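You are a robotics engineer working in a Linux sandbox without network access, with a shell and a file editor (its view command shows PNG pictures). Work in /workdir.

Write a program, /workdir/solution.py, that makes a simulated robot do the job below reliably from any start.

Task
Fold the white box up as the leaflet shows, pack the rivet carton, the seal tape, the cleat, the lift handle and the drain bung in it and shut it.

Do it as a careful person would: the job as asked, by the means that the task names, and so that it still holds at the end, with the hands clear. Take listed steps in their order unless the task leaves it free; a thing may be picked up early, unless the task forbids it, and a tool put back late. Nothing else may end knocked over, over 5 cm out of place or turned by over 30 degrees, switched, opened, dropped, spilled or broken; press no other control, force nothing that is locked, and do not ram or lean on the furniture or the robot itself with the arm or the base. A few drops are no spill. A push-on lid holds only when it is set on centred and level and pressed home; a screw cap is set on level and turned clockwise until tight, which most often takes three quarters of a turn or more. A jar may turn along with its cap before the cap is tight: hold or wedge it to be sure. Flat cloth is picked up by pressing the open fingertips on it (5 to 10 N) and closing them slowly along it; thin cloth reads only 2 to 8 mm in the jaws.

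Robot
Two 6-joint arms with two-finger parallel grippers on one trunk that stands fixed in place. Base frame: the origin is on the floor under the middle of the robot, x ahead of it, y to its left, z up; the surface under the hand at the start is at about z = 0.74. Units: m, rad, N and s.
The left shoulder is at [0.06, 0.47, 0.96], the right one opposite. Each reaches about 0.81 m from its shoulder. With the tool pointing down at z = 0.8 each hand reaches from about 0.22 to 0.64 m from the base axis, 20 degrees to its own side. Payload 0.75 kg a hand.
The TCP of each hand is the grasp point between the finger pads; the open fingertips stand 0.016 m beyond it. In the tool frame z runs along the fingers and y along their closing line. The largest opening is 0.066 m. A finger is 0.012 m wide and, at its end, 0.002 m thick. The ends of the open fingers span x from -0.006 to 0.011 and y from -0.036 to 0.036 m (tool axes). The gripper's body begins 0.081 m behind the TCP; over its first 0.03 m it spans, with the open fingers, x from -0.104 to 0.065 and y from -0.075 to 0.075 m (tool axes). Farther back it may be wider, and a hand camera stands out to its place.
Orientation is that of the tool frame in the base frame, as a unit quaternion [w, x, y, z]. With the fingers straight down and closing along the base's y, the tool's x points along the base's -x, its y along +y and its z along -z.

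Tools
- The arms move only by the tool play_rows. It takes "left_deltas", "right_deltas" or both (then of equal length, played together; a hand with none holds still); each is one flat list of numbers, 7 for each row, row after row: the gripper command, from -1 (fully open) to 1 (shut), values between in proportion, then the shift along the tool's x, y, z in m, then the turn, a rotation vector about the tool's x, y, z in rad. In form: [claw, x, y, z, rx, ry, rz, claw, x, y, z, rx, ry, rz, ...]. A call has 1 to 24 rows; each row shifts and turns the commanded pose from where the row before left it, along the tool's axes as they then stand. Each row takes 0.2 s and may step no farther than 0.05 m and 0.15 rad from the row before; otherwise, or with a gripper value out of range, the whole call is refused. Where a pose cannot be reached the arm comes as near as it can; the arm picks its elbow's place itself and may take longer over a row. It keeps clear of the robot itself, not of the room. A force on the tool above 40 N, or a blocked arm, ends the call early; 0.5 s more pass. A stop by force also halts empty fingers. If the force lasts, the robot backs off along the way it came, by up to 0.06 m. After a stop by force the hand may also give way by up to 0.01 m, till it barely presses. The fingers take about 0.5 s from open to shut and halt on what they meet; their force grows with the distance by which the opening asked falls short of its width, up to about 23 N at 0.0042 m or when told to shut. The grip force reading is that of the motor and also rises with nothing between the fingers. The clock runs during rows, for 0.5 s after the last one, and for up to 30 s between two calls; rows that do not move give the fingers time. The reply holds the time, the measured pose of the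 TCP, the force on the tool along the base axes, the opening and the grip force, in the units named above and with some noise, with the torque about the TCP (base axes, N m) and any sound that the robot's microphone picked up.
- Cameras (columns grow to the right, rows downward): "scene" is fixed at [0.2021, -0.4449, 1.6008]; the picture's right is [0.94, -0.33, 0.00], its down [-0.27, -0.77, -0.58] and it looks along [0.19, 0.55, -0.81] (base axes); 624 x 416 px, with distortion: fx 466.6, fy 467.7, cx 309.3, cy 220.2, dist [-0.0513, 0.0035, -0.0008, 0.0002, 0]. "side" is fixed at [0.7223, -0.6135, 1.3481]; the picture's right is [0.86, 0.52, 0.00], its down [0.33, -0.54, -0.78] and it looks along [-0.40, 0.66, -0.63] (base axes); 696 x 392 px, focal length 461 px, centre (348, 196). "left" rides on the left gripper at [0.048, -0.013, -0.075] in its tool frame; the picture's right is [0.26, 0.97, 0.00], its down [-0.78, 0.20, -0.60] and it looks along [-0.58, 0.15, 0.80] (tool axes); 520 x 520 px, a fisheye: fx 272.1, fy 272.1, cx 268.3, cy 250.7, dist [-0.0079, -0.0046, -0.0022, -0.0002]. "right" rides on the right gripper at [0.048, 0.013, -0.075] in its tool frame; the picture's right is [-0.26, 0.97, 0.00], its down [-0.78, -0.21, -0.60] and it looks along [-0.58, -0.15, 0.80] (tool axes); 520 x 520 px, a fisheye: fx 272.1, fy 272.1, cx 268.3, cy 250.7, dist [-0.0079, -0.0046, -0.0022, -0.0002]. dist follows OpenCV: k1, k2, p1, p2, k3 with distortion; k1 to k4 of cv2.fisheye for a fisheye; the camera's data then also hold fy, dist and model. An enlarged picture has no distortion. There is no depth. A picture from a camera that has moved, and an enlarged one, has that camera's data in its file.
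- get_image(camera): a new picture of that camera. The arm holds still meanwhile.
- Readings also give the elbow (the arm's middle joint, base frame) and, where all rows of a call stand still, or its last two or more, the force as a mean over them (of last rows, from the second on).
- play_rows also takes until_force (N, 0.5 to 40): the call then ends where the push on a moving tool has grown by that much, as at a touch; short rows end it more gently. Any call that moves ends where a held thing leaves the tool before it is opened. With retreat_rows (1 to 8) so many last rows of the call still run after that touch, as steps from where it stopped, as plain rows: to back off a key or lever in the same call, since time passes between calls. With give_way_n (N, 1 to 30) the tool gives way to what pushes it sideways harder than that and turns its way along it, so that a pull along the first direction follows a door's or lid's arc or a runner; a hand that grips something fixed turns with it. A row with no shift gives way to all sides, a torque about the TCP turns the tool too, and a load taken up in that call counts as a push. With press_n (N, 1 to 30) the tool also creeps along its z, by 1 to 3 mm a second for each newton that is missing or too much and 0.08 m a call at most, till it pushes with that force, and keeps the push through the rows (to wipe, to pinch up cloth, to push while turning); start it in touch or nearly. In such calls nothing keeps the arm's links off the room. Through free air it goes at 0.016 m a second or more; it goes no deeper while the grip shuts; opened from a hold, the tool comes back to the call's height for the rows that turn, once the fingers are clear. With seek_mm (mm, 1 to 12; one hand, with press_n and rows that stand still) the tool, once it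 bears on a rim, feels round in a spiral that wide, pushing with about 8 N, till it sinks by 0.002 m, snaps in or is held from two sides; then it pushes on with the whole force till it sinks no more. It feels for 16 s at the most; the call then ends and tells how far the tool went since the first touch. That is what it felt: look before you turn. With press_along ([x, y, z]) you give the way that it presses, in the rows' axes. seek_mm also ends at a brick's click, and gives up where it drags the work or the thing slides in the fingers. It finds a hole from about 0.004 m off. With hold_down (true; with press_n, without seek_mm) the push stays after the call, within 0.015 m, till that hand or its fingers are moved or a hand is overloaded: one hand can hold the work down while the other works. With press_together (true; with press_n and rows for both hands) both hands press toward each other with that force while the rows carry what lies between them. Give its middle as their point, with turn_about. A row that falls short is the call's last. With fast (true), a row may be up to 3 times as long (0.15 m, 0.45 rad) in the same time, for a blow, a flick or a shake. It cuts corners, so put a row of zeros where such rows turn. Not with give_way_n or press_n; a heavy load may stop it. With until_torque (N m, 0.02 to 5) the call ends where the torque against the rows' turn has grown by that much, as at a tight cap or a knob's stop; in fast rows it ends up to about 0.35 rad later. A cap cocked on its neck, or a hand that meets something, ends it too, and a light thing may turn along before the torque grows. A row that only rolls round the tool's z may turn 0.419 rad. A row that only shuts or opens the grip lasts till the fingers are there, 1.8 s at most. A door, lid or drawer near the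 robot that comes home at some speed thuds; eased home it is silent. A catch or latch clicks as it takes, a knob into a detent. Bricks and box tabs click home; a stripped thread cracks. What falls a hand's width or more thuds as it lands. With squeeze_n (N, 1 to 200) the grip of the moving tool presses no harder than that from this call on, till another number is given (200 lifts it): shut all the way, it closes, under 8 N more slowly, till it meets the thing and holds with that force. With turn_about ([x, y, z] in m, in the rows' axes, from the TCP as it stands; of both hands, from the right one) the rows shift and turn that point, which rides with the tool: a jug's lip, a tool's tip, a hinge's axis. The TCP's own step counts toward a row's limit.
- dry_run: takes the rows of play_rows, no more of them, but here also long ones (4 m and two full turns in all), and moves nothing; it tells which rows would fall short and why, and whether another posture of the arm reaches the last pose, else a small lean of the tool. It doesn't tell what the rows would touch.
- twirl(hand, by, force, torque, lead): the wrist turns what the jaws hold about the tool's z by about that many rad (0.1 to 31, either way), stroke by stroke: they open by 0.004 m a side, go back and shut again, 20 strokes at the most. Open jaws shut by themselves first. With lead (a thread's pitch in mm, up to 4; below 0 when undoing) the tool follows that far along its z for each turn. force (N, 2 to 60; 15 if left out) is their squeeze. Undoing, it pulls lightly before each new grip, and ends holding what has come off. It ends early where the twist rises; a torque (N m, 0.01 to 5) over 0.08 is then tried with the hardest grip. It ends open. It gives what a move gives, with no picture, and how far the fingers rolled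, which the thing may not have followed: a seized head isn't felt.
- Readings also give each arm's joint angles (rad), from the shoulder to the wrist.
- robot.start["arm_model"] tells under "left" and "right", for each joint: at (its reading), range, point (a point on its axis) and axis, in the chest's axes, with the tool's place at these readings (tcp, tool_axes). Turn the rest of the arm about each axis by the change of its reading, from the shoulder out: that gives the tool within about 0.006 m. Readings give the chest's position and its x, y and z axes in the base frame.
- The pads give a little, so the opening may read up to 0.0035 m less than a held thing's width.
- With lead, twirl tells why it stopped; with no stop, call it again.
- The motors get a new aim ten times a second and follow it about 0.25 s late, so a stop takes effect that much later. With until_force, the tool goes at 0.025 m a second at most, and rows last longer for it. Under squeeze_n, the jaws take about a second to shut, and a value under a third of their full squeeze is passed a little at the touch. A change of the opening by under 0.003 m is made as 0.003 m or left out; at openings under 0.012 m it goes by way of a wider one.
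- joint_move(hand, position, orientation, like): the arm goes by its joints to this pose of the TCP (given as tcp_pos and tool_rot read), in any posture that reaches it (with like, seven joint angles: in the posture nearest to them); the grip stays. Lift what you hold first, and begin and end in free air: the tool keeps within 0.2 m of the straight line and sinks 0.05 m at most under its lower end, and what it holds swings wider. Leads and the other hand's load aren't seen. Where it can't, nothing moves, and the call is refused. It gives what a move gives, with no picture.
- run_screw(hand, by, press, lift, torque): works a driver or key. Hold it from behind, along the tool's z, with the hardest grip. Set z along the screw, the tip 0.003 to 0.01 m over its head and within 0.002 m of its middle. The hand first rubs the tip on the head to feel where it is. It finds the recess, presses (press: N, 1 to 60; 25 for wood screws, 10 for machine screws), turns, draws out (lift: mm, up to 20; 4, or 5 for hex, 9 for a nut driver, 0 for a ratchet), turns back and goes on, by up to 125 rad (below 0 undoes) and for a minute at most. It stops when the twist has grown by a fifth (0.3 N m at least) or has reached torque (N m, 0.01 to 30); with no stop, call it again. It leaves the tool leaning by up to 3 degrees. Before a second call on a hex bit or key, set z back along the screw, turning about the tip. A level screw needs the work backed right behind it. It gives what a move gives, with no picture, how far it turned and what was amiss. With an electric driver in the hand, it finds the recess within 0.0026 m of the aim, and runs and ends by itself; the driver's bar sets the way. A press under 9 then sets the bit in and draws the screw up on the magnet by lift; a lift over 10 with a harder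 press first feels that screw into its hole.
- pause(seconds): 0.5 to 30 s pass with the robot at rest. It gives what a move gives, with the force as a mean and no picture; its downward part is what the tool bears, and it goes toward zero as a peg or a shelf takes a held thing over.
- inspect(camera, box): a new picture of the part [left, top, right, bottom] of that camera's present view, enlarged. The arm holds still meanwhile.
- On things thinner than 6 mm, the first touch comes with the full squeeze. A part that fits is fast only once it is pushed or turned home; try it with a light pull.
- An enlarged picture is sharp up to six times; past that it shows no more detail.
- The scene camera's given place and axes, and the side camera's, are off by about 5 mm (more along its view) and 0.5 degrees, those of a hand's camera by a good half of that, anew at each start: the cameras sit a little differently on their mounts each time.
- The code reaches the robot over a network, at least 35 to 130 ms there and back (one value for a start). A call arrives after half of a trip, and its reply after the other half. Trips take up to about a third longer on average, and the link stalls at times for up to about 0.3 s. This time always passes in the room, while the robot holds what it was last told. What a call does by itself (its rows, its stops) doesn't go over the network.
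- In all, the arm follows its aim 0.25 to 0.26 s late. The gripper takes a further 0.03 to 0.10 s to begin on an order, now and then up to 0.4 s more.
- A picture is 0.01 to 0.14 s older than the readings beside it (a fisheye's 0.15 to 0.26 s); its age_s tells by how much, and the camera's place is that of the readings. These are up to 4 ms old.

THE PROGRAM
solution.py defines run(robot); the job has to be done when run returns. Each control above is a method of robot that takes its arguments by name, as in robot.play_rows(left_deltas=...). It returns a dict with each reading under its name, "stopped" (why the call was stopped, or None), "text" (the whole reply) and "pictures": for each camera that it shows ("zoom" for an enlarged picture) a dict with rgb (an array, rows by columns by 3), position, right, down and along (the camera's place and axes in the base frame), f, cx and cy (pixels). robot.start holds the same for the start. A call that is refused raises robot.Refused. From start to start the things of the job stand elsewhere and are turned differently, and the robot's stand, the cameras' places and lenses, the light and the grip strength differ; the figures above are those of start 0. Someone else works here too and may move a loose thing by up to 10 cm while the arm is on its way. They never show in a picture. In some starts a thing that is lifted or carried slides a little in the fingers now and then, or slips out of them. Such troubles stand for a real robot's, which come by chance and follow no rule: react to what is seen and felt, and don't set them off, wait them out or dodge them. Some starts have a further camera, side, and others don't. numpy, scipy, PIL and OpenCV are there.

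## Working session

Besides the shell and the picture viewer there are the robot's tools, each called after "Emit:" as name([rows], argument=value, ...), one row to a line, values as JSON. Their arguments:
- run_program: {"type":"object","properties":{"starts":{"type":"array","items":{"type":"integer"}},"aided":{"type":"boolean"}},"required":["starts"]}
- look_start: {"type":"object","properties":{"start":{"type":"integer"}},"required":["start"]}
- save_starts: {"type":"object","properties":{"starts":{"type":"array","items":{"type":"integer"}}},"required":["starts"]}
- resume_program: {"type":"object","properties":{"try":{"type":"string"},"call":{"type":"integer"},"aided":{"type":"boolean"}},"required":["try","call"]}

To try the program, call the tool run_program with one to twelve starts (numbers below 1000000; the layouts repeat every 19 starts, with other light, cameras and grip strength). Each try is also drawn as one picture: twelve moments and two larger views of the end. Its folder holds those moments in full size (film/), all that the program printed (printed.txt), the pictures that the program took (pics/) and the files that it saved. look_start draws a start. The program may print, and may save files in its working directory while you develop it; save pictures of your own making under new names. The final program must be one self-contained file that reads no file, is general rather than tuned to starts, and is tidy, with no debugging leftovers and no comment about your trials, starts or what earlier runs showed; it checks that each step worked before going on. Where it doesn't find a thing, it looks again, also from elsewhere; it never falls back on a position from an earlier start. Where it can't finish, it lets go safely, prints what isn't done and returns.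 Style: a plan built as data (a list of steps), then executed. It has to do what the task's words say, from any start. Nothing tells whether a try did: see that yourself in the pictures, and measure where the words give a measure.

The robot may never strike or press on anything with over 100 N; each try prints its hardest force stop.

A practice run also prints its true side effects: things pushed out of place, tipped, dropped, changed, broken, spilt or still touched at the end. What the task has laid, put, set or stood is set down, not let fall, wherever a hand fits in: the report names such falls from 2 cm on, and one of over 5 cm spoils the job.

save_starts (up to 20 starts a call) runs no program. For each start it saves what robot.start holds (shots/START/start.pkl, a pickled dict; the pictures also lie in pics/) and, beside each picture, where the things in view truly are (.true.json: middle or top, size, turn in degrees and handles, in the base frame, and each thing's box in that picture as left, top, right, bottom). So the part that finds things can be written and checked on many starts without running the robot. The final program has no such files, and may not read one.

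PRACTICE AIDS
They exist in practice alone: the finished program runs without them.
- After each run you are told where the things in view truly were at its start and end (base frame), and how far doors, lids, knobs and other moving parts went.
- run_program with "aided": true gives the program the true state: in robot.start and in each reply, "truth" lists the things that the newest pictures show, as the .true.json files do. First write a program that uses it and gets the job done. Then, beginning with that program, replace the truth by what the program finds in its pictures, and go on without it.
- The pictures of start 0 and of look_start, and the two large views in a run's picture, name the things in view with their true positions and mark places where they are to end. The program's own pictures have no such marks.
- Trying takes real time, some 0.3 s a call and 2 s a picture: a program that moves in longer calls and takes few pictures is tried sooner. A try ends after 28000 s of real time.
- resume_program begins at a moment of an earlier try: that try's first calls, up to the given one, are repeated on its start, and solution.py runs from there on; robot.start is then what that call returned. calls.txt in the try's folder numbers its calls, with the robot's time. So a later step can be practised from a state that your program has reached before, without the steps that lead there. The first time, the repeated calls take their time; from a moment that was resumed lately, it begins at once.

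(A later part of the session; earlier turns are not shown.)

```bash
cd /workdir && sed -i "s/^j,L=at_step/note_place=lambda *a:None\nj,L=at_step/" /tmp/h1.py && python3 /tmp/h1.py
```

```text
[ -69.05    7.37    0.      0.      0.   -932.53]
6 -0.0014089313219687923 {'left': np.float64(0.005999654342415721), 'right': np.float64(-0.0014089313219687923)}
    0 [483.1   85.37 746.82] [349.77 366.17 745.91] {'left joints': 6, 'right joints': 3, 'right things': 4}
    1 [438.8   81.45 746.82] [359.86 382.11 745.91] {'left joints': 7, 'right joints': 9}
    2 [394.04  83.28 746.82] [372.21 393.36 745.91] {'left joints': 9, 'right joints': 9}
    3 [349.88  90.85 746.82] [385.93 399.6  745.91] {'right joints': 8, 'right things': 3}
    4 [307.38 103.93 746.82] [400.05 400.64 745.91] {'left joints': 9, 'right joints': 7, 'right things': 10}
    5 [267.53 122.14 746.82] [413.61 396.52 745.91] {'left joints': 8, 'right joints': 7, 'right deck': -1}
   over {'left joints': 8, 'right joints': 6, 'right deck': -19}
4 0.00321580658480525 {'left': np.float64(0.005507262682357802), 'right': np.float64(0.00321580658480525)}
    0 [483.1   85.37 746.82] [406.02 407.83 745.91] {'left joints': 9, 'right joints': 3, 'right things': 4}
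    1 [438.8   81.45 746.82] [422.86 412.62 745.91] {'left joints': 8, 'right joints': 9}
    2 [394.04  83.28 746.82] [439.78 411.66 745.91] {'left joints': 7, 'right joints': 9}
    3 [349.88  90.85 746.82] [455.72 405.05 745.91] {'left joints': 6, 'right joints': 8, 'right things': 3}
   over {'left joints': 5, 'right joints': 6, 'right things': 2}
3 0.0032276631881658652 {'left': np.float64(0.006644405820087825), 'right': np.float64(0.0032276631881658652)}
    0 [483.1   85.37 746.82] [406.02 407.83 745.91] {'left joints': 9, 'right joints': 3, 'right things': 4}
    1 [438.8   81.45 746.82] [422.86 412.62 745.91] {'left joints': 8, 'right joints': 9}
    2 [394.04  83.28 746.82] [439.78 411.66 745.91] {'left joints': 7, 'right joints': 9}
   over {'left joints': 6, 'right joints': 8, 'right things': 10}
2 0.0032276631881658652 {'left': np.float64(0.008000088919200331), 'right': np.float64(0.0032276631881658652)}
    0 [483.1   85.37 746.82] [406.02 407.83 745.91] {'left joints': 9, 'right joints': 3, 'right things': 4}
    1 [438.8   81.45 746.82] [422.86 412.62 745.91] {'left joints': 8, 'right joints': 9}
   over {'left joints': 8, 'right joints': 10}
```

```bash
cd /workdir && sed -n 303,706p dev/job.py
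```

```text
    def fold_ear(self, s, end):
        rig, name = self.rig, ear_name(s, end)

        def hands(box):
            path = ear_turn(box, s, end, np.linspace(box[name], 155, 10))
            return rig.roomiest({"left": [path[0].but(gap=0.036)] + path, "right": goal} for goal in front_pins(box))

        if self.box[name] < 75:
            self.make_room(lambda box: [hands(box)])
            self.hold(hands(self.box)["right"])
            opened, *path = hands(self.box)["left"]
            self.go("left", opened, 0.035)
            self.take("left", path[0], 0.036)
            rig.move(speed=0.07, rest=12, left=path)
            rig.move(speed=0.07, left=ear_turn(self.box, s, end, (140, 120, 105, 90)))
            self.box[name] = 88
            self.let_go("left", 0.025, 0.07)
            self.watch("left", loose={name: (-30, 120)})
        require(self.box[name] > 70, "the ear does not stay in")

    def raise_front(self):
        """Lift the box by a side, get a finger under the front wall, press the floor down and push the wall up."""
        rig = self.rig
        if self.box["front"] < 40:
            self.make_room(lambda box: [{"left": side_grip(box, 1), "right": wall_lift(box, 25, 64, -17)},
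                                        {"left": floor_pin(box), "right": [wall_lift(box, a) for a in (25, 60, 100)]}])
            side = side_grip(self.box, 1)
            self.park("right")
            self.go("left", backed(side, 0.05, 0.034))
            self.take("left", side, 0.034)
            self.go("right", wall_lift(self.box, 25, 64, -17))
            rig.move(left=side.but(UP * 0.06))
            rig.move(right=[wall_lift(self.box, 25, 30, -17), wall_lift(self.box, 25)])
            rig.move(left=side.but(UP * 0.02))
            self.let_go("left", 0.03, 0.05)
            self.press(left=floor_pin(self.box))
            self.box = self.box.copy({"front": 16, "top": 8, "inner": 6})
            self.watch("left", shift=0.03, loose={"front": (0, 40)})
            require(self.box["front"] > 8, "the finger is not under the front wall")
            rig.move(speed=0.06, rest=18, right=[wall_lift(self.box, a) for a in range(30, 101, 10)])
            rig.move(right=[wall_lift(self.box, a) for a in range(90, 20, -15)] + [wall_lift(self.box, 25, 50, 15)])
            self.box = self.box.copy({"front": 52, "top": 0, "inner": 0})
            self.lift("left", by=0.08)
            self.watch("left", loose={"front": (0, 90)})
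        require(self.box["front"] > 38, "the front wall does not stay up")

    def roll_front(self):
        """Lead the inner wall over the top and pinch the double wall shut."""
        rig = self.rig
        if self.box["front"] < 80:
            self.make_room(lambda box: [{"left": floor_pin(box), "right": roll_path(box)[:1] + roll_path(box)[1::5]},
                                        {"right": [wall_pinch(box, 5, 15, 30), wall_pinch(box, -12, 35, 36)]}])
            self.press(left=floor_pin(self.box))
            self.go("right", roll_path(self.box)[0])
            self.watch("left")
            rig.move(speed=0.05, right=roll_path(self.box))
            self.box = self.box.copy({"front": 52, "top": 56, "inner": 36})
            rig.move(right=rig.goal["right"].but(push=(0, 0, 0)))
            rig.settle("right", 0.002, (0, 0, 1), 2)
            show("rolled", "right"), peek(0, -60, 0.13)
            self.lift("left", by=0.1)
            self.park("left")
            rig.move(right=wall_pinch(self.box, 5, 15, 32).but(0.005 * UP))
            self.pinch_front()
        require(self.box["front"] > 80, "the front wall sprang back")
        self.box = self.box.copy(ROLLED)

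    def pinch_front(self):
        """Shut the jaws on the double wall and ease off while bearing down, so that the tabs find their slots."""
        rig = self.rig
        rig.move(right=wall_pinch(self.box, -12, 35, 34))
        rig.settle("right", 0.003, tries=2)
        show("tilted", "right"), peek(0, -60, 0.13)
        rig.move(rest=5, right=wall_pinch(self.box, -12, 35, 0))
        show("shut", "right"), peek(0, -60, 0.13)
        require(rig.gap("right") < 0.016, "the double wall did not shut")
        rocking = [wall_pinch(self.box, tilt, 35, 0).but(push=-8 * UP) for tilt in (-3, -1, -1, -3, -5, -7, -8, -7, -5)]
        rig.move(rest=2, right=rocking[-1])
        for squeeze in (12, 8, 5, 3):
            rig.move(rest=6, squeeze=squeeze, right=rocking[-1])
            if rig.reply["right_gripper_force"] > squeeze + 4:
                rig.move(rest=3, squeeze=squeeze, right=rocking)
                print("    rocked", squeeze, rig.reply["right_gripper_force"])
        self.box = self.box.copy(ROLLED)
        self.let_go("right", 0.04, 0.09)
        self.watch("right", shift=0.02, loose={"front": (30, 95)})

    def lock_front(self):
        """Press the wall's top till both tabs have clicked, and then press it level."""
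        def press_ridge(u, force):
            self.park("right")
            self.press(**self.rig.roomiest({"left": ridge_press(self.box, u, tilt, force)} for tilt in (4, 12, 20)))
            show("ridge", "left"), peek(0, -60, 0.13)

        self.roll_front()
        for press in ((0, 9), (-55, 14), (50, 14), (0, 24)):
            if self.rig.clicks < 2:
                press_ridge(*press)
        if self.rig.clicks < 2:
            self.go_alone("right", wall_pinch(self.box, -12, 35, 34).but(0.07 * UP))
            self.pinch_front()
            press_ridge(0, 14)
        require(self.rig.clicks >= 2, "the tabs did not click")
        press_ridge(0, 19)
        self.box.lock()
        self.park("left")

    def stand_lid(self):
        """Tip the tray so that the flap comes off the table, and lift the lid by it till the back wall's crease gives."""
        rig = self.rig

        def paths(box):
            flap = flap_turn(pitched(box, 19), [(0, 0, 0)])[0]
            return [{"right": [wall_grip(box), wall_grip(pitched(box, 22))], "left": [backed(flap, 0.04, 0.064), flap]},
                    {"right": wall_grip(box), "left": flap_turn(box, [(35, 0, 0), (60, 7, 0), (90, 14, 0)])}]

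        if self.box["back"] < 28:
            self.make_room(paths, rising="back")
            self.hold_tray()
            flat, back = self.box, self.box["back"]
            rig.move(rest=1, right=[wall_grip(pitched(flat, a)).but(push=-3 * UP) for a in (7, 15, 22)])
            self.box = pitched(flat, 20)
            self.go("left", backed(flap_turn(self.box, [(back, 0, 0)])[0], 0.04, 0.064))
            self.watch("left", loose={"back": (back - 12, back + 12)})
            self.take("left", flap_turn(self.box, [self.box.lid_angles])[0], 0.064)
            steps = [(pitched(self.box, 19 - 19 * k), (35 * k, 0, 0)) for k in (0.33, 0.66, 1)]
            rig.move(right=[wall_grip(box).but(push=-4 * UP) for box, _ in steps],
                     left=[flap_turn(box, [angles])[0] for box, angles in steps])
            self.box = pitched(self.box, 0)
            rig.move(rest=12, left=flap_turn(self.box, np.linspace((35, 0, 0), (90, 14, 0), 6)))
            rig.move(left=flap_turn(self.box, np.linspace((90, 14, 0), (45, 0, 0), 5)))
            self.box["back"] = 40
            self.let_go("left", 0.05)
            self.watch("left", loose={"back": (0, 80)})
        require(self.box["back"] > 26, "the lid does not stay off the table")

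    def fold_wing(self, s):
        """Turn the wing in by its faces."""
        rig, name = self.rig, SIDES[s] + " wing"

        def path(box, count):
            return wing_turn(box, s, np.linspace(box[name], 138, count))

        if self.box[name] < 60:
            self.make_room(lambda box: [{"right": wall_grip(box), "left": [backed(path(box, 1)[0], 0.05, 0.05)] + path(box, 4)}])
            self.hold_tray()
            self.go("left", backed(path(self.box, 1)[0], 0.05, 0.05))
            self.watch("left", loose={"back": (20, 65)})
            self.take("left", path(self.box, 1)[0], 0.05)
            rig.move(speed=0.07, rest=8, left=path(self.box, 9))
            rig.move(speed=0.07, left=wing_turn(self.box, s, (120, 105, 90, 78)))
            self.box[name] = 75
            self.let_go("left", 0.025, 0.06)
            self.watch("left", loose={"back": (20, 65), name: (0, 110)})
        require(self.box[name] > 55, "the wing does not stay up")

    def crease_wing(self, s):
        """Pinch the wing down on the lid, rolling the hand so that nothing has to slide; it springs back to square."""
        rig, name = self.rig, SIDES[s] + " wing"

        def path(box):
            return wing_pinch(box, s, ((74, 38), (95, 24), (116, 4), (132, -12), (143, -18), (165, 0)))

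        self.fold_wing(s)
        if self.box[name] < 88:
            self.make_room(lambda box: [{"right": wall_grip(box), "left": [backed(path(box)[0], 0.105, OPEN)] + path(box)[::2]}])
            self.hold_tray()
            self.go("left", backed(path(self.box)[0], 0.105, OPEN))
            self.watch("left", loose={"back": (20, 65)})
            rig.move(speed=0.07, left=path(self.box)[0].but(gap=OPEN))
            rig.settle("left", 0.002, tries=2)
            rig.move(speed=0.05, rest=14, left=path(self.box)[:1] * 2 + path(self.box))
            show(name, "left"), peek(0, 100, 0.16, w=80)
            rig.move(speed=0.07, left=wing_pinch(self.box, s, ((145, 8), (125, 17), (105, 25), (85, 32)), 8))
            self.box[name] = 93
            self.let_go("left", OPEN, 0.105)
            self.watch("left", loose={"back": (20, 65), name: (50, 110)})
        require(self.box[name] >= 88, "the wing does not stay square")

    def fold_flap(self):
        """Turn the flap up by its faces. It stays short of square: its spring is what holds the lid shut."""
        rig = self.rig

        def path(box, count):
            return flap_turn(box, np.linspace(box.lid_angles, (35, 0, 118), count))

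        if self.box["flap"] < 55:
            self.make_room(lambda box: [{"right": wall_grip(box), "left": [backed(path(box, 1)[0], 0.04, 0.05)] + path(box, 4)}])
            self.hold_tray()
            self.go("left", backed(path(self.box, 1)[0], 0.04, 0.05))
            self.watch("left", loose={"back": (15, 65)})
            self.take("left", path(self.box, 1)[0], 0.05)
            rig.move(rest=12, left=path(self.box, 9))
            rig.move(left=flap_turn(self.box, np.linspace((35, 0, 118), (42, 0, 66), 5)))
            self.box["flap"] = 66
            self.let_go("left", 0.03)
            self.watch("left", loose={"back": (10, 80), "flap": (0, 110)})
        self.leave_tray()
        require(self.box["flap"] > 50, "the flap does not stay up")

    # ------------------------------------------------------------ packing
    def ready_tray(self):
        """Bring the tray within the right hand's reach, if there is room for it."""
        self.make_room(lambda box: [slot_reach(box, "right", thing) for thing in self.things.values()],
                       self.loose_things(), needed=-0.004)
        self.park()

    def seek_thing(self, thing, near=None):
        """Look for a thing where it should be, then all over the table; tells whether it was seen."""
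        if near is not None and self.look_at(thing, near):
            return True
        views = []
        for h in HANDS:
            self.park()
            views += self.tour(h, OVER_TABLE[h])
        self.note_things(Overhead(views))
        return thing.t is not None and self.look_at(thing, thing.t[:3, 3])

    def look_at(self, thing, near):
        (hand, goal), = self.rig.roomiest({h: look_down(h, near, tilt)} for tilt in (0, 20, 40) for h in HANDS[::-1]).items()
        self.go_alone(hand, goal)
        return self.sight(thing, hand, near)

    def sight(self, thing, hand, near):
        score, t = thing.find(Overhead([self.rig.look(hand)]), near, 0.12)
        thing.t = t if score > thing.sure else None
        note_thing(thing, score, t)
        return score > thing.sure

    def pack(self, name):
        for _ in range(8):
            if name in self.things:
                self.advance(self.things[name])
        require(name not in self.things, f"the {name} could not be held")

    def advance(self, thing):
        """Bring a thing into the box or nearer to it, if a last look shows it where it was planned for."""
        rig, missing = self.rig, f"the {thing.name} was not found"
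        require(thing.t is not None or self.seek_thing(thing), missing)
        rig.ground.mark(self.loose_things())
        self.make_room(lambda box: [rig.roomiest(slot_reach(box, h, thing) for h in HANDS)], [thing])
        rig.ground.mark(self.loose_things(but=thing))
        planned, (hand, grip, place) = thing.t, Packer(rig, self.box, thing).plan()
        print("   plan", hand, grip, in_tray(self.box, place))
        hover = before_grasp(thing, planned, *grip)
        self.go_alone(hand, hover)
        if not self.sight(thing, hand, planned[:3, 3]):
            require(self.seek_thing(thing, planned[:3, 3]), missing)
            self.go_alone(hand, hover)
        if thing.align(planned):
            self.shift(thing, hand, grip, place)

    def record(self, thing, t):
        """Keep where a thing now lies; once in the tray, it is no longer among those to pack."""
        thing.t = t
        if in_tray(self.box, t):
            del self.things[thing.name]

    def shift(self, thing, hand, grip, place):
        """Take a thing and set it down at a place; if it is lost on the way, see where it went."""
        rig, width, squeeze = self.rig, thing.width(grip[0]), thing.squeeze
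        take, drop = grasp(thing, thing.t, *grip), grasp(thing, place, *grip[:2], 0, *grip[3:]).but(gap=0)
        drawn = len(grip) > 3
        lift = UP * (0.001 if drawn else CARRY)

        def held():
            return bool(0.4 * width < rig.gap(hand) < width + (0.024 if drawn else 0.012))

        def lower(goal):
            rig.settle(hand, 0.0015, tries=2, squeeze=squeeze)
            rig.move(speed=0.05, squeeze=squeeze, **{hand: goal})
            for _ in range(2):
                if rig.miss(hand)[2] < -0.003 and rig.reply[hand + "_ft_force"][2] < 6:
                    rig.settle(hand, axes=UP, tries=1, squeeze=squeeze)

        rig.move(**{hand: take.but(UP * 0.028)})
        lower(take)
        show("take", hand)
        require(rig.miss(hand)[2] > -0.007, "the fingers met something")
        rig.move(rest=7, squeeze=squeeze, **{hand: take.but(gap=0)})
        self.taken_at[hand], rig.lost_at = take, take.p
        show("shut", hand)
        for path in ([take.but(lift, gap=0)], rig.detour(hand, take.but(lift), drop.but(lift))):
            if held():
                rig.move(speed=0.12, squeeze=squeeze, **{hand: path})
        if held() and in_tray(self.box, place):
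            slot = inv(self.box.t) @ place
            self.watch(hand, shift=0.035)
            place = self.box.t @ slot
            drop = grasp(thing, place, *grip[:2]).but(gap=0)
            rig.move(squeeze=squeeze, **{hand: drop.but(UP * CARRY)})
        if held():
            lower(drop)
        show("drop", hand)
        arrived = held()
        del self.taken_at[hand]
        if arrived:
            self.record(thing, place)
        here = rig.here(hand).but(gap=min(rig.gap(hand) + 0.007, OPEN))
        rig.move(**{hand: [here] * 4 + [here.but(UP * (drop.p[2] + CARRY - here.p[2]))]})
        if not arrived:
            thing.fell()
            if not self.seek_thing(thing, rig.lost_at):
                require(in_tray(self.box, pose(rig.lost_at, DOWN), 0.03), f"the {thing.name} was lost")
                thing.t = self.box.t
            self.record(thing, thing.t)

    # ------------------------------------------------------------ shutting
    def shut_box(self):
        if self.box["back"] + self.box["lid"] < 170:
            self.shut_lid()
        self.park("right")
        views = self.watch("left", shift=0.025, loose=dict.fromkeys(("back", "lid"), (0, 95)))
        require(self.box["back"] + self.box["lid"] >= 170, "the lid does not stay shut")
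        require(not any(splayed(self.box, views, side + " wing") for side in SIDES.values()), "a wing sticks out")

    def shut_lid(self):
        """Raise the back wall, fold the lid down with the wings inside, tuck the flap in and press the lid home."""
        rig = self.rig

        def lid_angle():
            _, v, z = self.local("left")
            return np.degrees(np.arctan2(76.5 - v, z - 50.6)) + 1.5

        def paths(box):
            return [{"left": lid_raise(box)[::3], "right": from_front(box, -100, 40)},
                    {"left": [lid_push(box, a, 90) for a in (60, 84)],
                     "right": [flap_push(box, 60, 66, 10), from_front(box, -62, 62)]}]

        rig.ground.mark(self.loose_things())
        if self.box["lid"] < 20:  # a lid that is bent already leaves no room for taking the tray by a side
            self.make_room(paths)
        self.go("right", from_front(self.box, -100, 40).but(gap=0.05), 0.08)
        self.go("left", lid_raise(self.box)[0])
        self.watch(*HANDS, loose={"back": (15, 70)})
        box = self.box
        rig.move(right=[from_front(box, *place) for place in ((-100, 100), (-100, 40), (-80, 40))])
        self.box = box.copy({"back": 50, "lid": 38})
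        rig.move(speed=0.08, left=lid_raise(box))
        rig.move(speed=0.04, left=[lid_push(box, *step) for step in np.linspace((max(box["lid"], 30), 60), (60, 90), 4)])
        show(f"lid {lid_angle():.0f}"), peek(r=0, cams=["right"])
        require(lid_angle() > 53, "the wings did not go in")
        rig.move(right=[from_front(box, -105, z) for z in (50, 115)])
        lid = lid_angle()
        rig.move(right=flap_push(box, lid, box["flap"], 10))
        rig.settle("right", 0.002, tries=2)
        show(f"ready {lid:.0f}"), peek(r=0, cams=["right"])
        rig.move(speed=0.04, right=[flap_push(box, lid, a) for a in (box["flap"], 82, 98)])
        show("tuck"), peek(r=0, cams=["right"])
        rig.move(speed=0.03, left=lid_push(box, 70, 90, 1), right=from_front(box, -63, 69))
        show("entry"), peek(r=0, cams=["right"])
        for place in ((-61, 60), (-55, 64), (-50, 65), (-45, 66)):  # a flap that lands on the wall is pushed off inwards
            rig.move(speed=0.02, left=lid_push(box, 78, 90, 1), right=from_front(box, *place))
            show(f"over {lid_angle():.1f}"), peek(r=0, cams=["right"])
            if lid_angle() > 76:
                break
        require(lid_angle() > 76, "the flap does not clear the wall")
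        rig.move(speed=0.03, left=lid_push(box, 84, 90, 5), right=from_front(box, -74, 62))
        show(f"in {lid_angle():.0f}"), peek(r=0, cams=["right"])
        require(lid_angle() > 80, "the flap did not go in")
        rig.move(right=[from_front(box, -110, 75), from_front(box, -150, 120).but(gap=0.06)])
        rig.move(speed=0.04, rest=10, left=lid_push(box, 90, 90, 16))
        show("down", "left"), peek(r=0, cams=["right"])
        self.box = box.copy({"back": 88, "lid": 92, "flap": 88})
        self.lift("left", by=0.14)
        rig.wait(3)

    # ------------------------------------------------------------ when a step has failed
    def stand_back(self):
        """Set down what is held, let go and take the hands away."""
        rig = self.rig
        for h in HANDS:
            with contextlib.suppress(Trouble):
                if h in self.taken_at:
                    back = self.taken_at.pop(h).but(gap=0)
                    above = rig.goal[h].but(UP * max(back.p[2] + CARRY - rig.goal[h].p[2], 0))
                    rig.move(squeeze=7, **{h: [above] + rig.detour(h, above, back.but(UP * CARRY)) + [back]})
            with contextlib.suppress(Trouble):
                if np.linalg.norm(rig.goal[h].p - PARK[h].p) > 0.01:
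                    self.let_go(h, min(rig.gap(h) + 0.016, OPEN), 0.06)
        if self.box:
            self.box = pitched(self.box, 0)
            self.park()


FRONT, LID = list(ROLLED), ["back", "lid", "flap"]
# Each step: what it is, how it is done and with what, and the creases that it may have moved if it fails.
PLAN = [
    ("find the blank and the things", Job.survey, (), []),
    *[(f"fold the {SIDES[s]} side up", Job.fold_side, (s,), [SIDES[s], ear_name(s, -1), ear_name(s, 1)]) for s in (1, -1)],
    *[(f"fold the {ear_name(*ear)} in", Job.fold_ear, ear, [ear_name(*ear)]) for ear in ((-1, 1), (1, 1), (1, -1), (-1, -1))],
    ("raise the front wall", Job.raise_front, (), ["front"]),
    ("roll the inner wall over", Job.roll_front, (), FRONT),
    ("press the tabs home", Job.lock_front, (), FRONT),
    ("lift the lid off the table", Job.stand_lid, (), ["back"]),
    *[(f"{verb} the {SIDES[s]} wing", step, (s,), ["back", SIDES[s] + " wing"])
      for s in (1, -1) for verb, step in (("fold", Job.fold_wing), ("crease", Job.crease_wing))],
    ("fold the flap", Job.fold_flap, (), LID),
    ("bring the tray near the things", Job.ready_tray, (), []),
    *[(f"pack the {entry[0]}", Job.pack, entry[:1], []) for entry in THINGS],
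    ("shut the lid", Job.shut_box, (), LID),
    ("take the hands away", Job.park, (), []),
]
```

```bash
cd /workdir && cat dev/load.py dev/mk.py dev/all.py dev/packing.py; cat /tmp/runs.txt | tr '\n' ' '; nproc
```

```text
exec(open('/workdir/dev/off.py').read())
import zlib,glob
def unplain(o):
    if isinstance(o, dict):
        d = {k: unplain(v) for k, v in o.items()}
        if '__cls' in d:
            x = object.__new__(globals()[d.pop('__cls')]); x.__dict__.update(d); return x
        return d
    if isinstance(o, (list, tuple)): return type(o)(unplain(v) for v in o)
    return o
def load(run,n=None):
    d=sorted(glob.glob(f'/workdir/runs/{run}*'))[0]
    n=n or max(int(f.split('_')[-1][:-4]) for f in glob.glob(d+'/snap_*'))
    return unplain(pickle.loads(zlib.decompress(open(f'{d}/snap_{n}.pkl','rb').read()))[1]),{e['n']:e for e in pickle.load(open(d+'/log.pkl','rb'))}
import sys,base64,glob
exp=sys.argv[1]; st=''
if len(sys.argv)>2: st=base64.b64encode(open(sorted(glob.glob(f'runs/{sys.argv[2]}*/snap_{sys.argv[3]}.pkl'))[0],'rb').read()).decode()
parts=open('dev/parts.txt').read().split()
src=''.join(open(f'dev/{n}.py').read() for n in parts+['devtools',exp])+f'\nSTATE = "{st}"\n'
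compile(src,'s','exec'); open('solution.py','w').write(src)
def experiment(j):
    j.step = getattr(j, 'step', 0)
    while j.step < min(len(PLAN), UNTIL):
        what, step, args, creases = PLAN[j.step]
        for attempt in range(TRIES):
            j.attempt = attempt
            try:
                if attempt:
                    j.stand_back()
                    if j.box: j.find_box(creases)
                step(j, *args); break
            except Trouble as e:
                print('  TROUBLE', j.rig.robot.n, what, '-', str(e)[:100], [f.name for f in traceback.extract_tb(e.__traceback__) if hasattr(Job, f.name)])
                if j.box: peek(0, 0, 0.25)
        else: return
        j.step += 1; snap(what)
UNTIL, TRIES = 99, 5


# ---------------------------------------------------------------- planning how a thing gets into the box
class Packer:
    """Finds a hand, a grip and a place to set a thing down: in the box, or first at a handier spot on the table."""

    def __init__(self, rig, box, thing):
        self.rig, self.box, self.thing, self.balls = rig, box, thing, box_balls(box, 0.015)
        self.ways = [(hand, grip) for grip in thing.grips() for hand in HANDS[::-1]]
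        puts = {(hand, grip): max(((self.room(hand, grip, t), t) for t in slots(box, thing, grip[0])), key=first)
                for hand, grip in self.ways if grip[2] == 0 and thing.width(grip[0]) == thing.grip[2]}
        most = max(map(first, puts.values()))
        require(most > -0.004, f"no hand can set the {thing.name} into the box")
        self.into_box = {way: slot for way, (room, slot) in puts.items() if room > min(most - 0.001, 0)}

    def room(self, hand, grip, t):
        """The spare room of a hand at the thing, if that lay at t, and on its way up from there."""
        rig, goal = self.rig, grasp(self.thing, t, *grip)
        room = min(joint_room(rig.joints_for(hand, g)) for g in (goal, goal.but(UP * CARRY)))
        if room < -0.004:
            return room - 1
        q = rig.joints_for(hand, goal)
        if in_tray(self.box, t):
            gap = goal.gap - 0.01
            return min(rig.room(**{hand: goal}), tray_room(self.box, rig.cal.tool(hand, q), gap, body(hand, q, gap)))
        return min(room, rig.room(**{hand: goal}), apart(body(hand, q, goal.gap), self.balls) - 0.012)

    def takes(self, ways, t):
        """These ways to take the thing at t with their room, the best first."""
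        return sorted(((min(self.room(*way, t), 0.003), way) for way in ways), key=first, reverse=True)

    def spots(self):
        """Free places on the table, the nearest first."""
        spots = table_grid((0.45, -0.05), 0.2, 0.025, TABLE).reshape(-1, 3)
        for p in sorted(spots, key=lambda p: np.linalg.norm(p - self.thing.t[:3, 3])):
            ball = np.array([[*p, self.thing.size[0] / 2 + 0.012]])
            if p[0] > 0.29 and min(self.rig.ground.room(ball), apart(ball, self.balls)) > 0 and not in_tray(self.box, pose(p, DOWN)):
                yield from (pose(p, rz(yaw)) for yaw in np.radians(np.arange(0, 360, 30)))

    def plan(self):
        direct = self.takes(self.into_box, self.thing.t)[:1]
        takes = self.takes(self.ways, self.thing.t)
        if not direct or direct[0][0] < min(takes[0][0] - 0.004, 0):
            takes = [way for room, way in takes[:6] if room > max(takes[0][0] - 0.002, -0.02)]
            for t in self.spots() if takes else ():
                way = next(((hand, grip) for hand, grip in takes if self.room(hand, grip[:2], t) > 0), None)
                if way and any(self.room(*onward, t) > 0.005 for onward in self.into_box):
                    return *way, t
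        if direct and direct[0][0] > -0.02:
            return *direct[0][1], self.into_box[direct[0][1]]
        return self.fetch()

    def fetch(self):
        """A grip on the near end of a far thing, and a place to draw it to."""
        thing, options = self.thing, []
        for (hand, (turn, tilt, _)), skew, share in itertools.product(self.ways, (-28, -14, 0, 14, 28), (0.05, 0.3, 0.5)):
            if abs(tilt) >= 32 and (not skew or thing.width(turn) < 0.04):
                grip = turn, tilt, skew, share * min(thing.width(turn + 90), 0.04 if thing.round else 0.06)
                room = self.rig.rooms(**{hand: grasp(thing, thing.t, *grip)})
                room = min(room[hand + " joints"] + 0.008, room[hand + " table"] + 0.003, room[hand + " deck"],
                           0.2 * room[hand + " things"] + 0.007, 0.006)
                options.append((room - 0.002 * share - 0.00003 * abs(skew), hand, grip))
        room, hand, grip = max(options)
        require(room > -0.002, f"no hand can get at the {thing.name}")
        ends = [thing.t[:3, 3] - 0.06 * level(bearing(hand, thing.t[:3, 3]) + aside) for aside in (0, -20, 20, -40, 40)]
        end = max(ends, key=lambda p: min(self.rig.ground.room(np.array([[*p, thing.size[0] / 2]])), 0))
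        return hand, grip, pose(end, thing.t[:3, :3])
094_start229 094_start230 094_start231 094_start234 094_start236 094_start238 094_start241 094_start243 094_start244 098_start247 098_start251 098_start252 098_start254 098_start256 098_start258 098_start259 098_start261 098_start264 098_start265 099_start266 099_start269 099_start270 099_start272 099_start275 099_start277 099_start278 099_start280 099_start281 099_start284 100_start275 100_start286 100_start287 100_start290 100_start292 100_start293 100_start295 100_start298 100_start301 100_start302 102_start305 102_start312 104_start305 104_start312 108_start316 108_start319 108_start321 108_start322 108_start324 2
```

```bash
cd /workdir && python3 - <<'E'
exec(open('dev/ed.py').read())
ed('moves','''def pad(box, hand, u, v, tilt, skew):
    """A light pin that leans away from the hand's shoulder."""
    heading = bearing(hand, box.t @ [u / 1000, v / 1000, 0, 1]) - np.degrees(box.yaw) + skew
    return pin(box, u, v, tilt, heading, 6.5, 30)
''','''def pad_path(way, hand, u, v, tilt, skew):
    """A light pin that leans away from the hand's shoulder and goes the box's way, and a little farther."""
    headings = [bearing(hand, box.t @ [u / 1000, v / 1000, 0, 1]) - np.degrees(box.yaw) + skew for box in way]
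    pins = [pin(box, u, v, tilt, heading, 6.5, 30) for box, heading in zip(way, headings)]
    return [g.but(0.08 * (g.p - pins[0].p)) for g in pins]
''')
ed('job','''rig.roomiest({h: [pad(box, h, u, v, tilt, skew) for box in way[:count]]} for v in vs''','''rig.roomiest({h: pad_path(way[:count], h, u, v, tilt, skew)} for v in vs''',
 '''[g.but(0.08 * (g.p - pads[h][0].p), push=g.push + drag[h]) for g''','''[g.but(push=g.push + drag[h]) for g''')
E
grep -n "pad(" dev/{base,vision,body,things,rig,moves,packing,job,devtools}.py; cat dev/devtools.py | sed -n 1,80p; sed -n 100,117p dev/devtools.py; cat dev/off.py; cat dev/tail.py
```

```text
# ==== development harness (not part of the final program)
import pickle, base64, zlib, time, traceback
np.set_printoptions(precision=1, suppress=True, linewidth=200)
import builtins
_out = open('out.txt', 'w')
def print(*a, **k): builtins.print(*a, **k, file=_out, flush=True)
class Spy:
    def __init__(s, robot): s._r, s.start, s.Refused, s.n, s.log, s.rig = robot, robot.start, robot.Refused, 0, [], None
    def __getattr__(s, name):
        def call(**kw):
            r = getattr(s._r, name)(**kw); s.n += 1
            if name == 'play_rows':
                g = s.rig
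                s.log.append(dict(kind='move', n=s.n, hands=[h for h in HANDS if h + '_deltas' in kw], r={k: v for k, v in r.items() if k not in ('pictures', 'truth')},
                    aims={h: g.aims[h].copy() for h in HANDS}, slide=dict(g.slide), trim=dict(g.trim), goal={h: dict(vars(g.goal[h])) for h in HANDS}))
                odd = [l for l in r['text'].split('\n') if not l.startswith(('time', 'left_', 'right_', 'chest', 'left joints', 'right joints', 'stops so far'))]
                if odd or r['stopped']: print('  !! call', s.n, odd, r['stopped'])
            s.truth = r.get('truth')
            return r
        return call
_look = Rig.look
def look_logged(self, name, at=None, radius=None):
    v = _look(self, name, at, radius)
    v.n = self.robot.n; cv2.imwrite(f'p{v.n:03d}_{name}.jpg', v.rgb[:, :, ::-1], [1, 97])
    self.robot.log.append(dict(kind='pic', n=self.robot.n, name=name, q=v.q, t=v.t.copy(), given=v.given, f=v.f, c=v.c, model=v.model, dist=v.dist, truth=self.robot.truth,
        tips={h: self.tip(h) for h in HANDS}, gaps={h: self.gap(h) for h in HANDS}, box=(JOB.box.t.copy(), JOB.box.angles.copy()) if getattr(JOB, 'box', None) else None))
    return v
Rig.look = look_logged
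JOB = None
def truth_line(est=False, loose=()):
    out = []
    for t in JOB.rig.robot.truth or []:
        if t['name'] == 'white box':
            c = np.array(t['centre']); b = JOB.box
            out.insert(0, f"off{((c - b.t[:3, 3]) @ rz(b.yaw) * 1000).round().astype(int)[:2]}{t['yaw'] - np.degrees(b.yaw):.0f}" + (f" tilt {t['tilt']}" if t['tilt'] else ''))
        elif 'now' in t and t['name'][10:] in TRUE_NAME:
            n = TRUE_NAME[t['name'][10:]]; wrong = est and abs(JOB.box[n] - t['now']) > 4
            if abs(t['now'] - LAST.get(n, 0)) > (1.2 if n in LID and LAST.get('lid', 0) > 50 else 3) or wrong or n in loose: out.append(f"{short(n)}={t['now']:.0f}" + (f"({JOB.box[n]:.0f})" if wrong else '')); LAST[n] = t['now']
    return ' '.join(out[:1] + sorted(out[1:]))
def snap(tag):
    spy = JOB.rig.robot; JOB.rig.robot = None
    for l in JOB.rig.lenses.values(): l.rgb = np.zeros_like(l.rgb)
    def plain(o):
        if isinstance(o, dict): return {k: plain(v) for k, v in o.items()}
        if isinstance(o, (list, tuple)): return type(o)(plain(v) for v in o)
        if isinstance(o, View): return None
        if type(o).__name__ in globals() and hasattr(o, '__dict__'): return {'__cls': type(o).__name__, **plain(vars(o))}
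        return o
    open(f'snap_{spy.n}.pkl', 'wb').write(zlib.compress(pickle.dumps((spy.n, plain(JOB))))); JOB.rig.robot = spy
    print(f'== snap {spy.n} {tag} t={JOB.rig.reply["time"]}')
def unplain(o):
    if isinstance(o, dict):
        d = {k: unplain(v) for k, v in o.items()}
        if '__cls' in d:
            x = object.__new__(globals()[d.pop('__cls')]); x.__dict__.update(d); return x
        return d
    if isinstance(o, (list, tuple)): return type(o)(unplain(v) for v in o)
    return o
def run(robot):
    global JOB
    spy = Spy(robot)
    if STATE:
        spy.n, d = pickle.loads(zlib.decompress(base64.b64decode(STATE))); JOB = unplain(d); JOB.rig.robot = spy
        for n, t in JOB.things.items():
            if not hasattr(t, 'looks'): JOB.things[n] = Thing(*next(a for a in THINGS if a[0] == n)); JOB.things[n].t = t.t
    else: JOB = Job(spy)
    spy.rig = JOB.rig
    try: experiment(JOB)
    except Exception: print(*[l for l in traceback.format_exc().split("\n") if "~~" not in l and "^^" not in l][-8:], sep="\n")
    pickle.dump(spy.log, open('log.pkl', 'wb')); snap('end')
def show(tag, *hands):
    rig = JOB.rig
    print(rig.robot.n, tag, *[f"| {h[0]} {JOB.local(h)} e{(rig.tip(h)[:3,3]-rig.goal[h].p)@rz(JOB.box.yaw)*1000} F{np.array(rig.reply.get(h+'_mean force',rig.reply[h+'_ft_force']))@rz(JOB.box.yaw)} g{rig.gap(h)*1000:.1f}" for h in hands or HANDS])
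def peek(u=0, v=0, r=0.2, cams=('scene',), w=20):
    for c in cams: JOB.rig.look(c, JOB.box.t[:3, 3] + rz(JOB.box.yaw) @ [u, v, w] / 1000, r) if r else JOB.rig.look(c)
    print('    pic', JOB.rig.robot.n, truth_line())
def true_angle(name):
    for t in JOB.rig.robot.truth or []:
def why(**paths):
    paths = {h: p if isinstance(p, list) else [p] for h, p in paths.items()}
    return '%d %s@%d' % min((round(v * 1000), n, k) for k in range(max(map(len, paths.values()))) for n, v in JOB.rig.rooms(**{h: p[min(k, len(p) - 1)] for h, p in paths.items()}).items())

def compare(box, views, matched, sought, loose):
    T = [t for e in JOB.rig.robot.log[-len(views):] for t in e.get('truth') or []]
    JOB.rig.robot.truth = list({t['name']: t for t in T}.values()); old, JOB.box = JOB.box, box
    JOB.rig.robot.log[-1]['watch'] = (len(views), loose)
    print('    seen', JOB.rig.robot.n, f'{matched.sum()}/{sought.sum()}', *[f'{short(n)}~{JOB.box[n]:.0f}' for n in loose or ()], truth_line(True, loose or ())); JOB.box = old


def note_thing(thing, score, t):
    T = [x for e in JOB.rig.robot.log for x in e.get('truth') or [] if x['name'] == thing.name][-1:]
    print('    thing', JOB.rig.robot.n, thing.name, f'{score:.2f}', *[f"off{((x['centre'][:2] - t[:2, 3]) * 1000).round().astype(int)}{(x['yaw'] - np.degrees(np.arctan2(t[1, 0], t[0, 0])) + 90) % 180 - 90:.0f} tilt {x['tilt']}" for x in T])


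def note_place(stay, best, paths):
    print('    place', round(stay * 1000), '>', round(best[0] * 1000), (best[1] * [1000, 1000, 57.3]).round(), [why(**p) for p in paths(JOB.box.put(*best[1]))])
exec(''.join(open(f'/workdir/dev/{n}.py').read() for n in open('/workdir/dev/parts.txt').read().split()))
import pickle,itertools,time,types
np.set_printoptions(precision=2,suppress=True,linewidth=200)
rig=Rig(types.SimpleNamespace(start=pickle.load(open('/workdir/shots/0/start.pkl','rb'))))
def why(**paths):
    paths = {h: p if isinstance(p, list) else [p] for h, p in paths.items()}; out={}
    for k in range(max(map(len, paths.values()))):
        for n,v in rig.rooms(**{h: p[min(k, len(p) - 1)] for h, p in paths.items()}).items():
            if v<out.get(n,(1,))[0]: out[n]=(v,k)
    return ', '.join(f'{n} {v*1000:.0f}@{k}' for n,(v,k) in sorted(out.items(),key=lambda a:a[1])[:3])
def box_room(b):
    B=box_balls(b); return min(rig.ground.room(B),off_deck(B))
def scan(f,xs=(.32,.35,.38,.41),ys=(.18,.22,.26),yaws=(-15,0,15,30),top=4):
    res=[]
    for x,y,a in itertools.product(xs,ys,yaws):
        b=Box(x,y,np.radians(a)); P=f(b); res.append((min(rig.room(**P),box_room(b)),x,y,a,P,b))
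    for r,x,y,a,P,b in sorted(res,key=lambda r:-r[0])[:top]: print(f'  {r*1000:.0f}',round(x,3),round(y,3),a,f'box {box_room(b)*1000:.0f};',why(**P))
ATTEMPTS = 5


def carry_out(job, step, args, creases):
    """Do a step; after trouble stand back, see how the box lies and try again. Gives the last trouble, if it never worked."""
    trouble = None
    for attempt in range(ATTEMPTS):
        job.attempt = attempt
        try:
            if attempt:
                job.stand_back()
                if job.box:
                    job.find_box(creases)
            step(job, *args)
            return None
        except (Trouble, job.rig.robot.Refused, ValueError) as error:
            trouble = error
    return trouble


def run(robot):
    job = Job(robot)
    for k, (what, *how) in enumerate(PLAN):
        trouble = carry_out(job, *how)
        if trouble:
            with contextlib.suppress(Trouble, robot.Refused):
                job.stand_back()
            print(f"Could not {what}: {trouble}.")
            print("Not done:", "; ".join(entry[0] for entry in PLAN[k:]))
            return
        print("Done:", what + (f" (attempt {job.attempt + 1})" if job.attempt else ""))
```

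```bash
cd /workdir && cat > /tmp/mc.py <<'E'
# python3 /tmp/mc.py seed runs... : Monte Carlo of the planner with a perfect robot
import sys,types,os,re,glob
os.makedirs('/tmp/dry',exist_ok=True)
parts=open('/workdir/dev/parts.txt').read().split()
src=''.join(open(f'/workdir/dev/{n}.py').read() for n in parts+['devtools','all']); os.chdir('/tmp/dry')
exec(compile(src,'/tmp/mcsrc.py','exec'))
OUT=[]
def print(*a,**k):
    if a[0].startswith('  ??'):
        if a[2][0]<-6: OUT.append(f"[{a[2][0]} {a[2][1]} {a[3]}]")
    elif 'place' in a[0]:
        if a[3]<-4: OUT.append(f"{JOB.step}:{a[1]}>{a[3]}@{','.join(str(int(x)) for x in a[4])}"+str(a[5]))
    elif 'TROUBLE' in a[0]: OUT.append(' '.join(map(str,a)))
def _move(self,speed,rest,trims,squeeze,**paths):
    self.reply=dict(self.reply); self.robot.n+=1
    todo=self.stations({h: p if isinstance(p, list) else [p] for h, p in paths.items()},max(speed,0.15))
    for h in paths:
        angles = np.array([self.joints_for(h, self.goal[h])] + [self.joints_for(h, station[h]) for station in todo])
        if np.abs(np.diff(angles, axis=0)).max() > 2: raise Trouble(f"the {h} wrist cannot turn that far")
    self.guard(todo)
    self.goal.update(todo[-1])
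    for h in paths:
        t=fk(h,self.joints_for(h,self.goal[h])); x,y,z,w=Rot.from_matrix(t[:3,:3]).as_quat()
        self.reply.update({h+'_tcp_pos':t[:3,3],h+'_tool_rot':[w,x,y,z],h+'_ft_force':[0,0,0]})
    if 'lock_front' in where(): self.clicks=2
def nothing(*a,**k): return True
def require(c,t):
    if not c and 'no hand' in t: raise Trouble(t)
_shift=Job.shift
def shift(self,thing,hand,grip,place):
    self.rig.reply[hand+'_grip_width']=thing.width(grip[0]); return _shift(self,thing,hand,grip,place)
Job.shift=shift
def jog(box,d,a):
    b=box.copy(); b.t=b.t.copy(); b.t[:2,3]+=RNG.normal(0,d,2); b.t[:3,:3]=rz(np.radians(RNG.normal(0,a)))@b.t[:3,:3]; return b
def watch(self,*hands,shift=0.012,loose=None):
    self.box=jog(self.box,min(shift,0.04)/6,min(shift,0.04)*50)
    for n in loose or ():
        if n in('back',) and 20<self.box[n]<60: self.box[n]=RNG.uniform(32,46)
        if n in ('near','far') and 15<self.box[n]<30: self.box[n]=RNG.uniform(8,26) if 'wedge' not in where() else RNG.uniform(16,28)
    return []
Job.watch=watch
_slide=Job.slide
def slide(self,way,length,force):
    Job.watch=nothing
    try: _slide(self,way,length,force)
    finally: Job.watch=watch
    end=way[{3:5,2:3,1:2}[[k for k,w in enumerate(way) if w is self.box][0]]]; k=RNG.uniform(0.6,1.03)
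    s=difference(end.t,way[0].t); self.box=jog(way[0].put(*(way[0].t[:2,3]+k*s[:2]),way[0].yaw+k*s[5]),0.03*length,10*length)
Job.slide=slide
Job.sight=show=peek=compare=Rig.wait=Rig.look=snap=splayed=nothing
TRIES=1
UNTIL=int(os.environ.get("U",99)); D=float(os.environ.get('D',1))
for run_ in sys.argv[2:]:
    t0=time.time(); d=f'/workdir/runs/{run_}'; RNG=np.random.default_rng([int(sys.argv[1]),int(run_[9:])])
    n=int(re.search(r'snap (\d+) find the blank',open(d+'/out.txt').read()).group(1))
    JOB=j=unplain(pickle.loads(zlib.decompress(open(f'{d}/snap_{n}.pkl','rb').read()))[1])
    spy=Spy(types.SimpleNamespace(start=pickle.load(open(f'/workdir/shots/0/start.pkl','rb')),Refused=Exception)); j.rig.robot=spy; spy.rig=j.rig; spy.truth=None
    for k,t in j.things.items(): j.things[k]=Thing(*next(a for a in THINGS if a[0]==k)); j.things[k].t=t.t
    j.things={k:t for k,t in j.things.items() if t.t is not None}
    if not hasattr(j.rig.cal,'fingers'): j.rig.cal.fingers=Rig(spy).cal.fingers
    j.taken_at={}; j.step=1; j.box=jog(j.box,0.003*D,1*D); OUT.clear()
    try: experiment(j)
    except Exception: OUT.append('CRASH '+traceback.format_exc()[-600:])
    builtins.print(sys.argv[1],run_,'L%d'%(int(run_[9:])%19),*dict.fromkeys(OUT),'cpu',round(time.time()-t0),flush=True)
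E
export OMP_NUM_THREADS=1 OPENBLAS_NUM_THREADS=1; python3 /tmp/mc.py 1 137_start391 094_start229 & python3 /tmp/mc.py 2 137_start391 094_start230; wait
```

```text
1 137_start391 L11 [-9 left joints shut_box>shut_lid>go] cpu 11
2 137_start391 L11 cpu 11
1 094_start229 L1 cpu 9
2 094_start230 L2 [-7 right joints pack>advance>shift>shift] [-7 right joints pack>advance>go_alone>go] cpu 12
```

```bash
cd /workdir && export OMP_NUM_THREADS=1 OPENBLAS_NUM_THREADS=1; R="$(cat /tmp/runs.txt) 137_start391"; (python3 /tmp/mc.py 1 $R > /tmp/mc1.txt 2>&1 &  python3 /tmp/mc.py 2 $R > /tmp/mc2.txt 2>&1; wait); cat /tmp/mc1.txt /tmp/mc2.txt | grep -c cpu; cat /tmp/mc1.txt /tmp/mc2.txt | grep "TROUBLE\|CRASH" | cut -c1-400
```

```text
98
1 094_start241 L13   TROUBLE 97 fold the near front ear in - no room (the other arm) ['fold_ear', 'hold', 'press', 'go'] cpu 4
1 098_start252 L5 [-13 left deck fold_wing]   TROUBLE 164 fold the near wing - no room (left deck) ['fold_wing'] cpu 10
1 098_start256 L9 2:-42>-5@390,260,2['-1 left deck@0', '-4 right joints@0'] 2:-28>-13@400,260,7['-12 left deck@0'] 2:-21>-14@396,255,11['-14 right joints@0'] 2:-12>-10@401,247,7['-12 left deck@0'] [-11 left deck fold_side>wedge_side>press>go]   TROUBLE 73 fold the near side up - the left wrist cannot turn that far ['fold_side', 'wedge_side', 'press', 'go'] cpu 2
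1 100_start298 L13   TROUBLE 97 fold the near front ear in - no room (the other arm) ['fold_ear', 'hold', 'press', 'go'] cpu 4
2 098_start254 L7 [-13 right things pack>advance>shift>shift] [-14 right things pack>advance>shift>shift] [-9 right deck pack>advance>shift>shift] [-11 right deck pack>advance>shift>shift]   TROUBLE 290 pack the lift handle - no room (right deck) ['pack', 'advance', 'shift', 'shift'] cpu 34
2 100_start275 L9 2:-41>-7@375,260,7['1 left deck@0', '-6 left deck@0'] 2:-8>-6@362,264,10['-8 left deck@0'] [-11 left deck fold_side>raise_side]   TROUBLE 60 fold the near side up - no room (left deck) ['fold_side', 'raise_side'] cpu 2
2 100_start298 L13   TROUBLE 103 fold the near front ear in - no room (the other arm) ['fold_ear', 'hold', 'press', 'go'] cpu 6
2 102_start312 L8 [-21 left deck fold_wing>take]   TROUBLE 180 fold the near wing - no room (left deck) ['fold_wing', 'take'] cpu 10
2 108_start319 L15 2:-20>-9@403,219,13['-8 left deck@0'] 2:-8>-6@405,215,13['-8 left deck@0']   TROUBLE 52 fold the near side up - the left wrist cannot turn that far ['fold_side', 'wedge_side', 'press', 'go'] cpu 1
```

```bash
cd /workdir && export OMP_NUM_THREADS=1 OPENBLAS_NUM_THREADS=1; sed -i 's/^TRIES=1$/TRIES=5/; s/\*dict.fromkeys(OUT),/"FAILED" if j.step<min(len(PLAN),UNTIL) else "",*dict.fromkeys(OUT),/' /tmp/mc.py; (python3 /tmp/mc.py 1 094_start241 098_start252 098_start256 100_start298 &  python3 /tmp/mc.py 2 098_start254 100_start275 100_start298 102_start312 108_start319; wait) | cut -c1-900;  cat /tmp/mc1.txt /tmp/mc2.txt | grep -o "\[-[0-9]* [a-z ]* [a-z_>]*\]" | sed 's/\[-\([0-9]*\) \(.*\)\]/\2 \1/' | awk '{k=$0; sub(/ [0-9]*$/,"",k); n[k]++; if($NF>m[k])m[k]=$NF} END{for(k in n) print n[k], m[k], k}' | sort -rn
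```

```text
1 094_start241 L13    TROUBLE 97 fold the near front ear in - no room (the other arm) ['fold_ear', 'hold', 'press', 'go'] cpu 14
1 098_start252 L5  [-13 left deck fold_wing]   TROUBLE 164 fold the near wing - no room (left deck) ['fold_wing'] [-8 right joints pack>advance>shift>shift] [-8 right joints pack>advance>go_alone>go] cpu 16
1 098_start256 L9 FAILED 2:-42>-5@390,260,2['-1 left deck@0', '-4 right joints@0'] 2:-28>-13@400,260,7['-12 left deck@0'] 2:-21>-14@396,255,11['-14 right joints@0'] 2:-12>-10@401,247,7['-12 left deck@0'] [-11 left deck fold_side>wedge_side>press>go]   TROUBLE 73 fold the near side up - the left wrist cannot turn that far ['fold_side', 'wedge_side', 'press', 'go'] 2:-13>-11@397,245,9['-13 left deck@0'] [-13 left deck fold_side>wedge_side>press>go]   TROUBLE 78 fold the near side up - no room (left deck) ['fold_side', 'wedge_side', 'press', 'go'] 2:-20>-13@397,256,10['-13 left deck@0'] 2:-15>-12@392,247,13['-12 left deck@0'] 2:-13>-11@391,246,14['-13 left deck@0']   TROUBLE 101 fold the near side up - no room (left deck) ['fold_side', 'wedge_side', 'press', 'go'] 2:-10>-8@396,234,13['-10 left deck@0'] [-8 left deck fold_side>wedge_side>press>go] [-10 left deck fold_side>wedge_side>press]  
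2 098_start254 L7 FAILED [-13 right things pack>advance>shift>shift] [-14 right things pack>advance>shift>shift] [-9 right deck pack>advance>shift>shift] [-11 right deck pack>advance>shift>shift]   TROUBLE 290 pack the lift handle - no room (right deck) ['pack', 'advance', 'shift', 'shift'] [-12 right deck stand_back>let_go] [-13 right deck pack>advance>shift>shift]   TROUBLE 297 pack the lift handle - no room (right deck) ['pack', 'advance', 'shift', 'shift']   TROUBLE 304 pack the lift handle - no room (right deck) ['pack', 'advance', 'shift', 'shift']   TROUBLE 311 pack the lift handle - no room (right deck) ['pack', 'advance', 'shift', 'shift']   TROUBLE 318 pack the lift handle - no room (right deck) ['pack', 'advance', 'shift', 'shift'] cpu 37
1 100_start298 L13    TROUBLE 97 fold the near front ear in - no room (the other arm) ['fold_ear', 'hold', 'press', 'go'] [-7 left deck fold_wing] cpu 13
2 100_start275 L9  2:-41>-7@375,260,7['1 left deck@0', '-6 left deck@0'] 2:-8>-6@362,264,10['-8 left deck@0'] [-11 left deck fold_side>raise_side]   TROUBLE 60 fold the near side up - no room (left deck) ['fold_side', 'raise_side'] 2:-9>-5@378,253,9['-5 left deck@0'] [-8 left deck fold_side>raise_side] cpu 16
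2 100_start298 L13    TROUBLE 103 fold the near front ear in - no room (the other arm) ['fold_ear', 'hold', 'press', 'go'] cpu 13
2 102_start312 L8  [-21 left deck fold_wing>take]   TROUBLE 180 fold the near wing - no room (left deck) ['fold_wing', 'take'] cpu 14
2 108_start319 L15 FAILED 2:-20>-9@403,219,13['-8 left deck@0'] 2:-8>-6@405,215,13['-8 left deck@0']   TROUBLE 52 fold the near side up - the left wrist cannot turn that far ['fold_side', 'wedge_side', 'press', 'go'] 2:-8>-6@410,215,13['-8 left joints@1']   TROUBLE 57 fold the near side up - the left wrist cannot turn that far ['fold_side', 'wedge_side', 'press', 'go'] 2:-13>-8@405,221,13['-8 left deck@0']   TROUBLE 70 fold the near side up - the left wrist cannot turn that far ['fold_side', 'wedge_side', 'press', 'go'] 2:-9>-7@398,207,15['-9 left deck@0'] [-7 left deck fold_side>wedge_side>press>go] [-9 left deck fold_side>wedge_side>press]   TROUBLE 78 fold the near side up - the left wrist cannot turn that far ['fold_side', 'wedge_side', 'press'] 2:-8>-6@402,216,14['-8 left deck@0']   TROUBLE 83 fold the near side up - the left wrist cannot turn that far ['fold_side', 'wedge_side', 'p
6 9 left deck fold_side>wedge_side>lift
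6 9 left deck fold_side>wedge_side
6 8 the other arm fold_side>raise_side
5 9 the other arm fold_ear>hold>press>go
5 10 right joints pack>advance>shift>shift
4 10 right joints pack>advance>go_alone>go
3 11 right deck pack>advance>shift>shift
2 14 right things pack>advance>shift>shift
1 9 the other arm shut_box>shut_lid>go
1 9 right joints shut_box>shut_lid>go
1 9 left joints shut_box>shut_lid>go
1 21 left deck fold_wing>take
1 13 left deck fold_wing
1 11 left deck fold_side>wedge_side>press>go
1 11 left deck fold_side>raise_side
```

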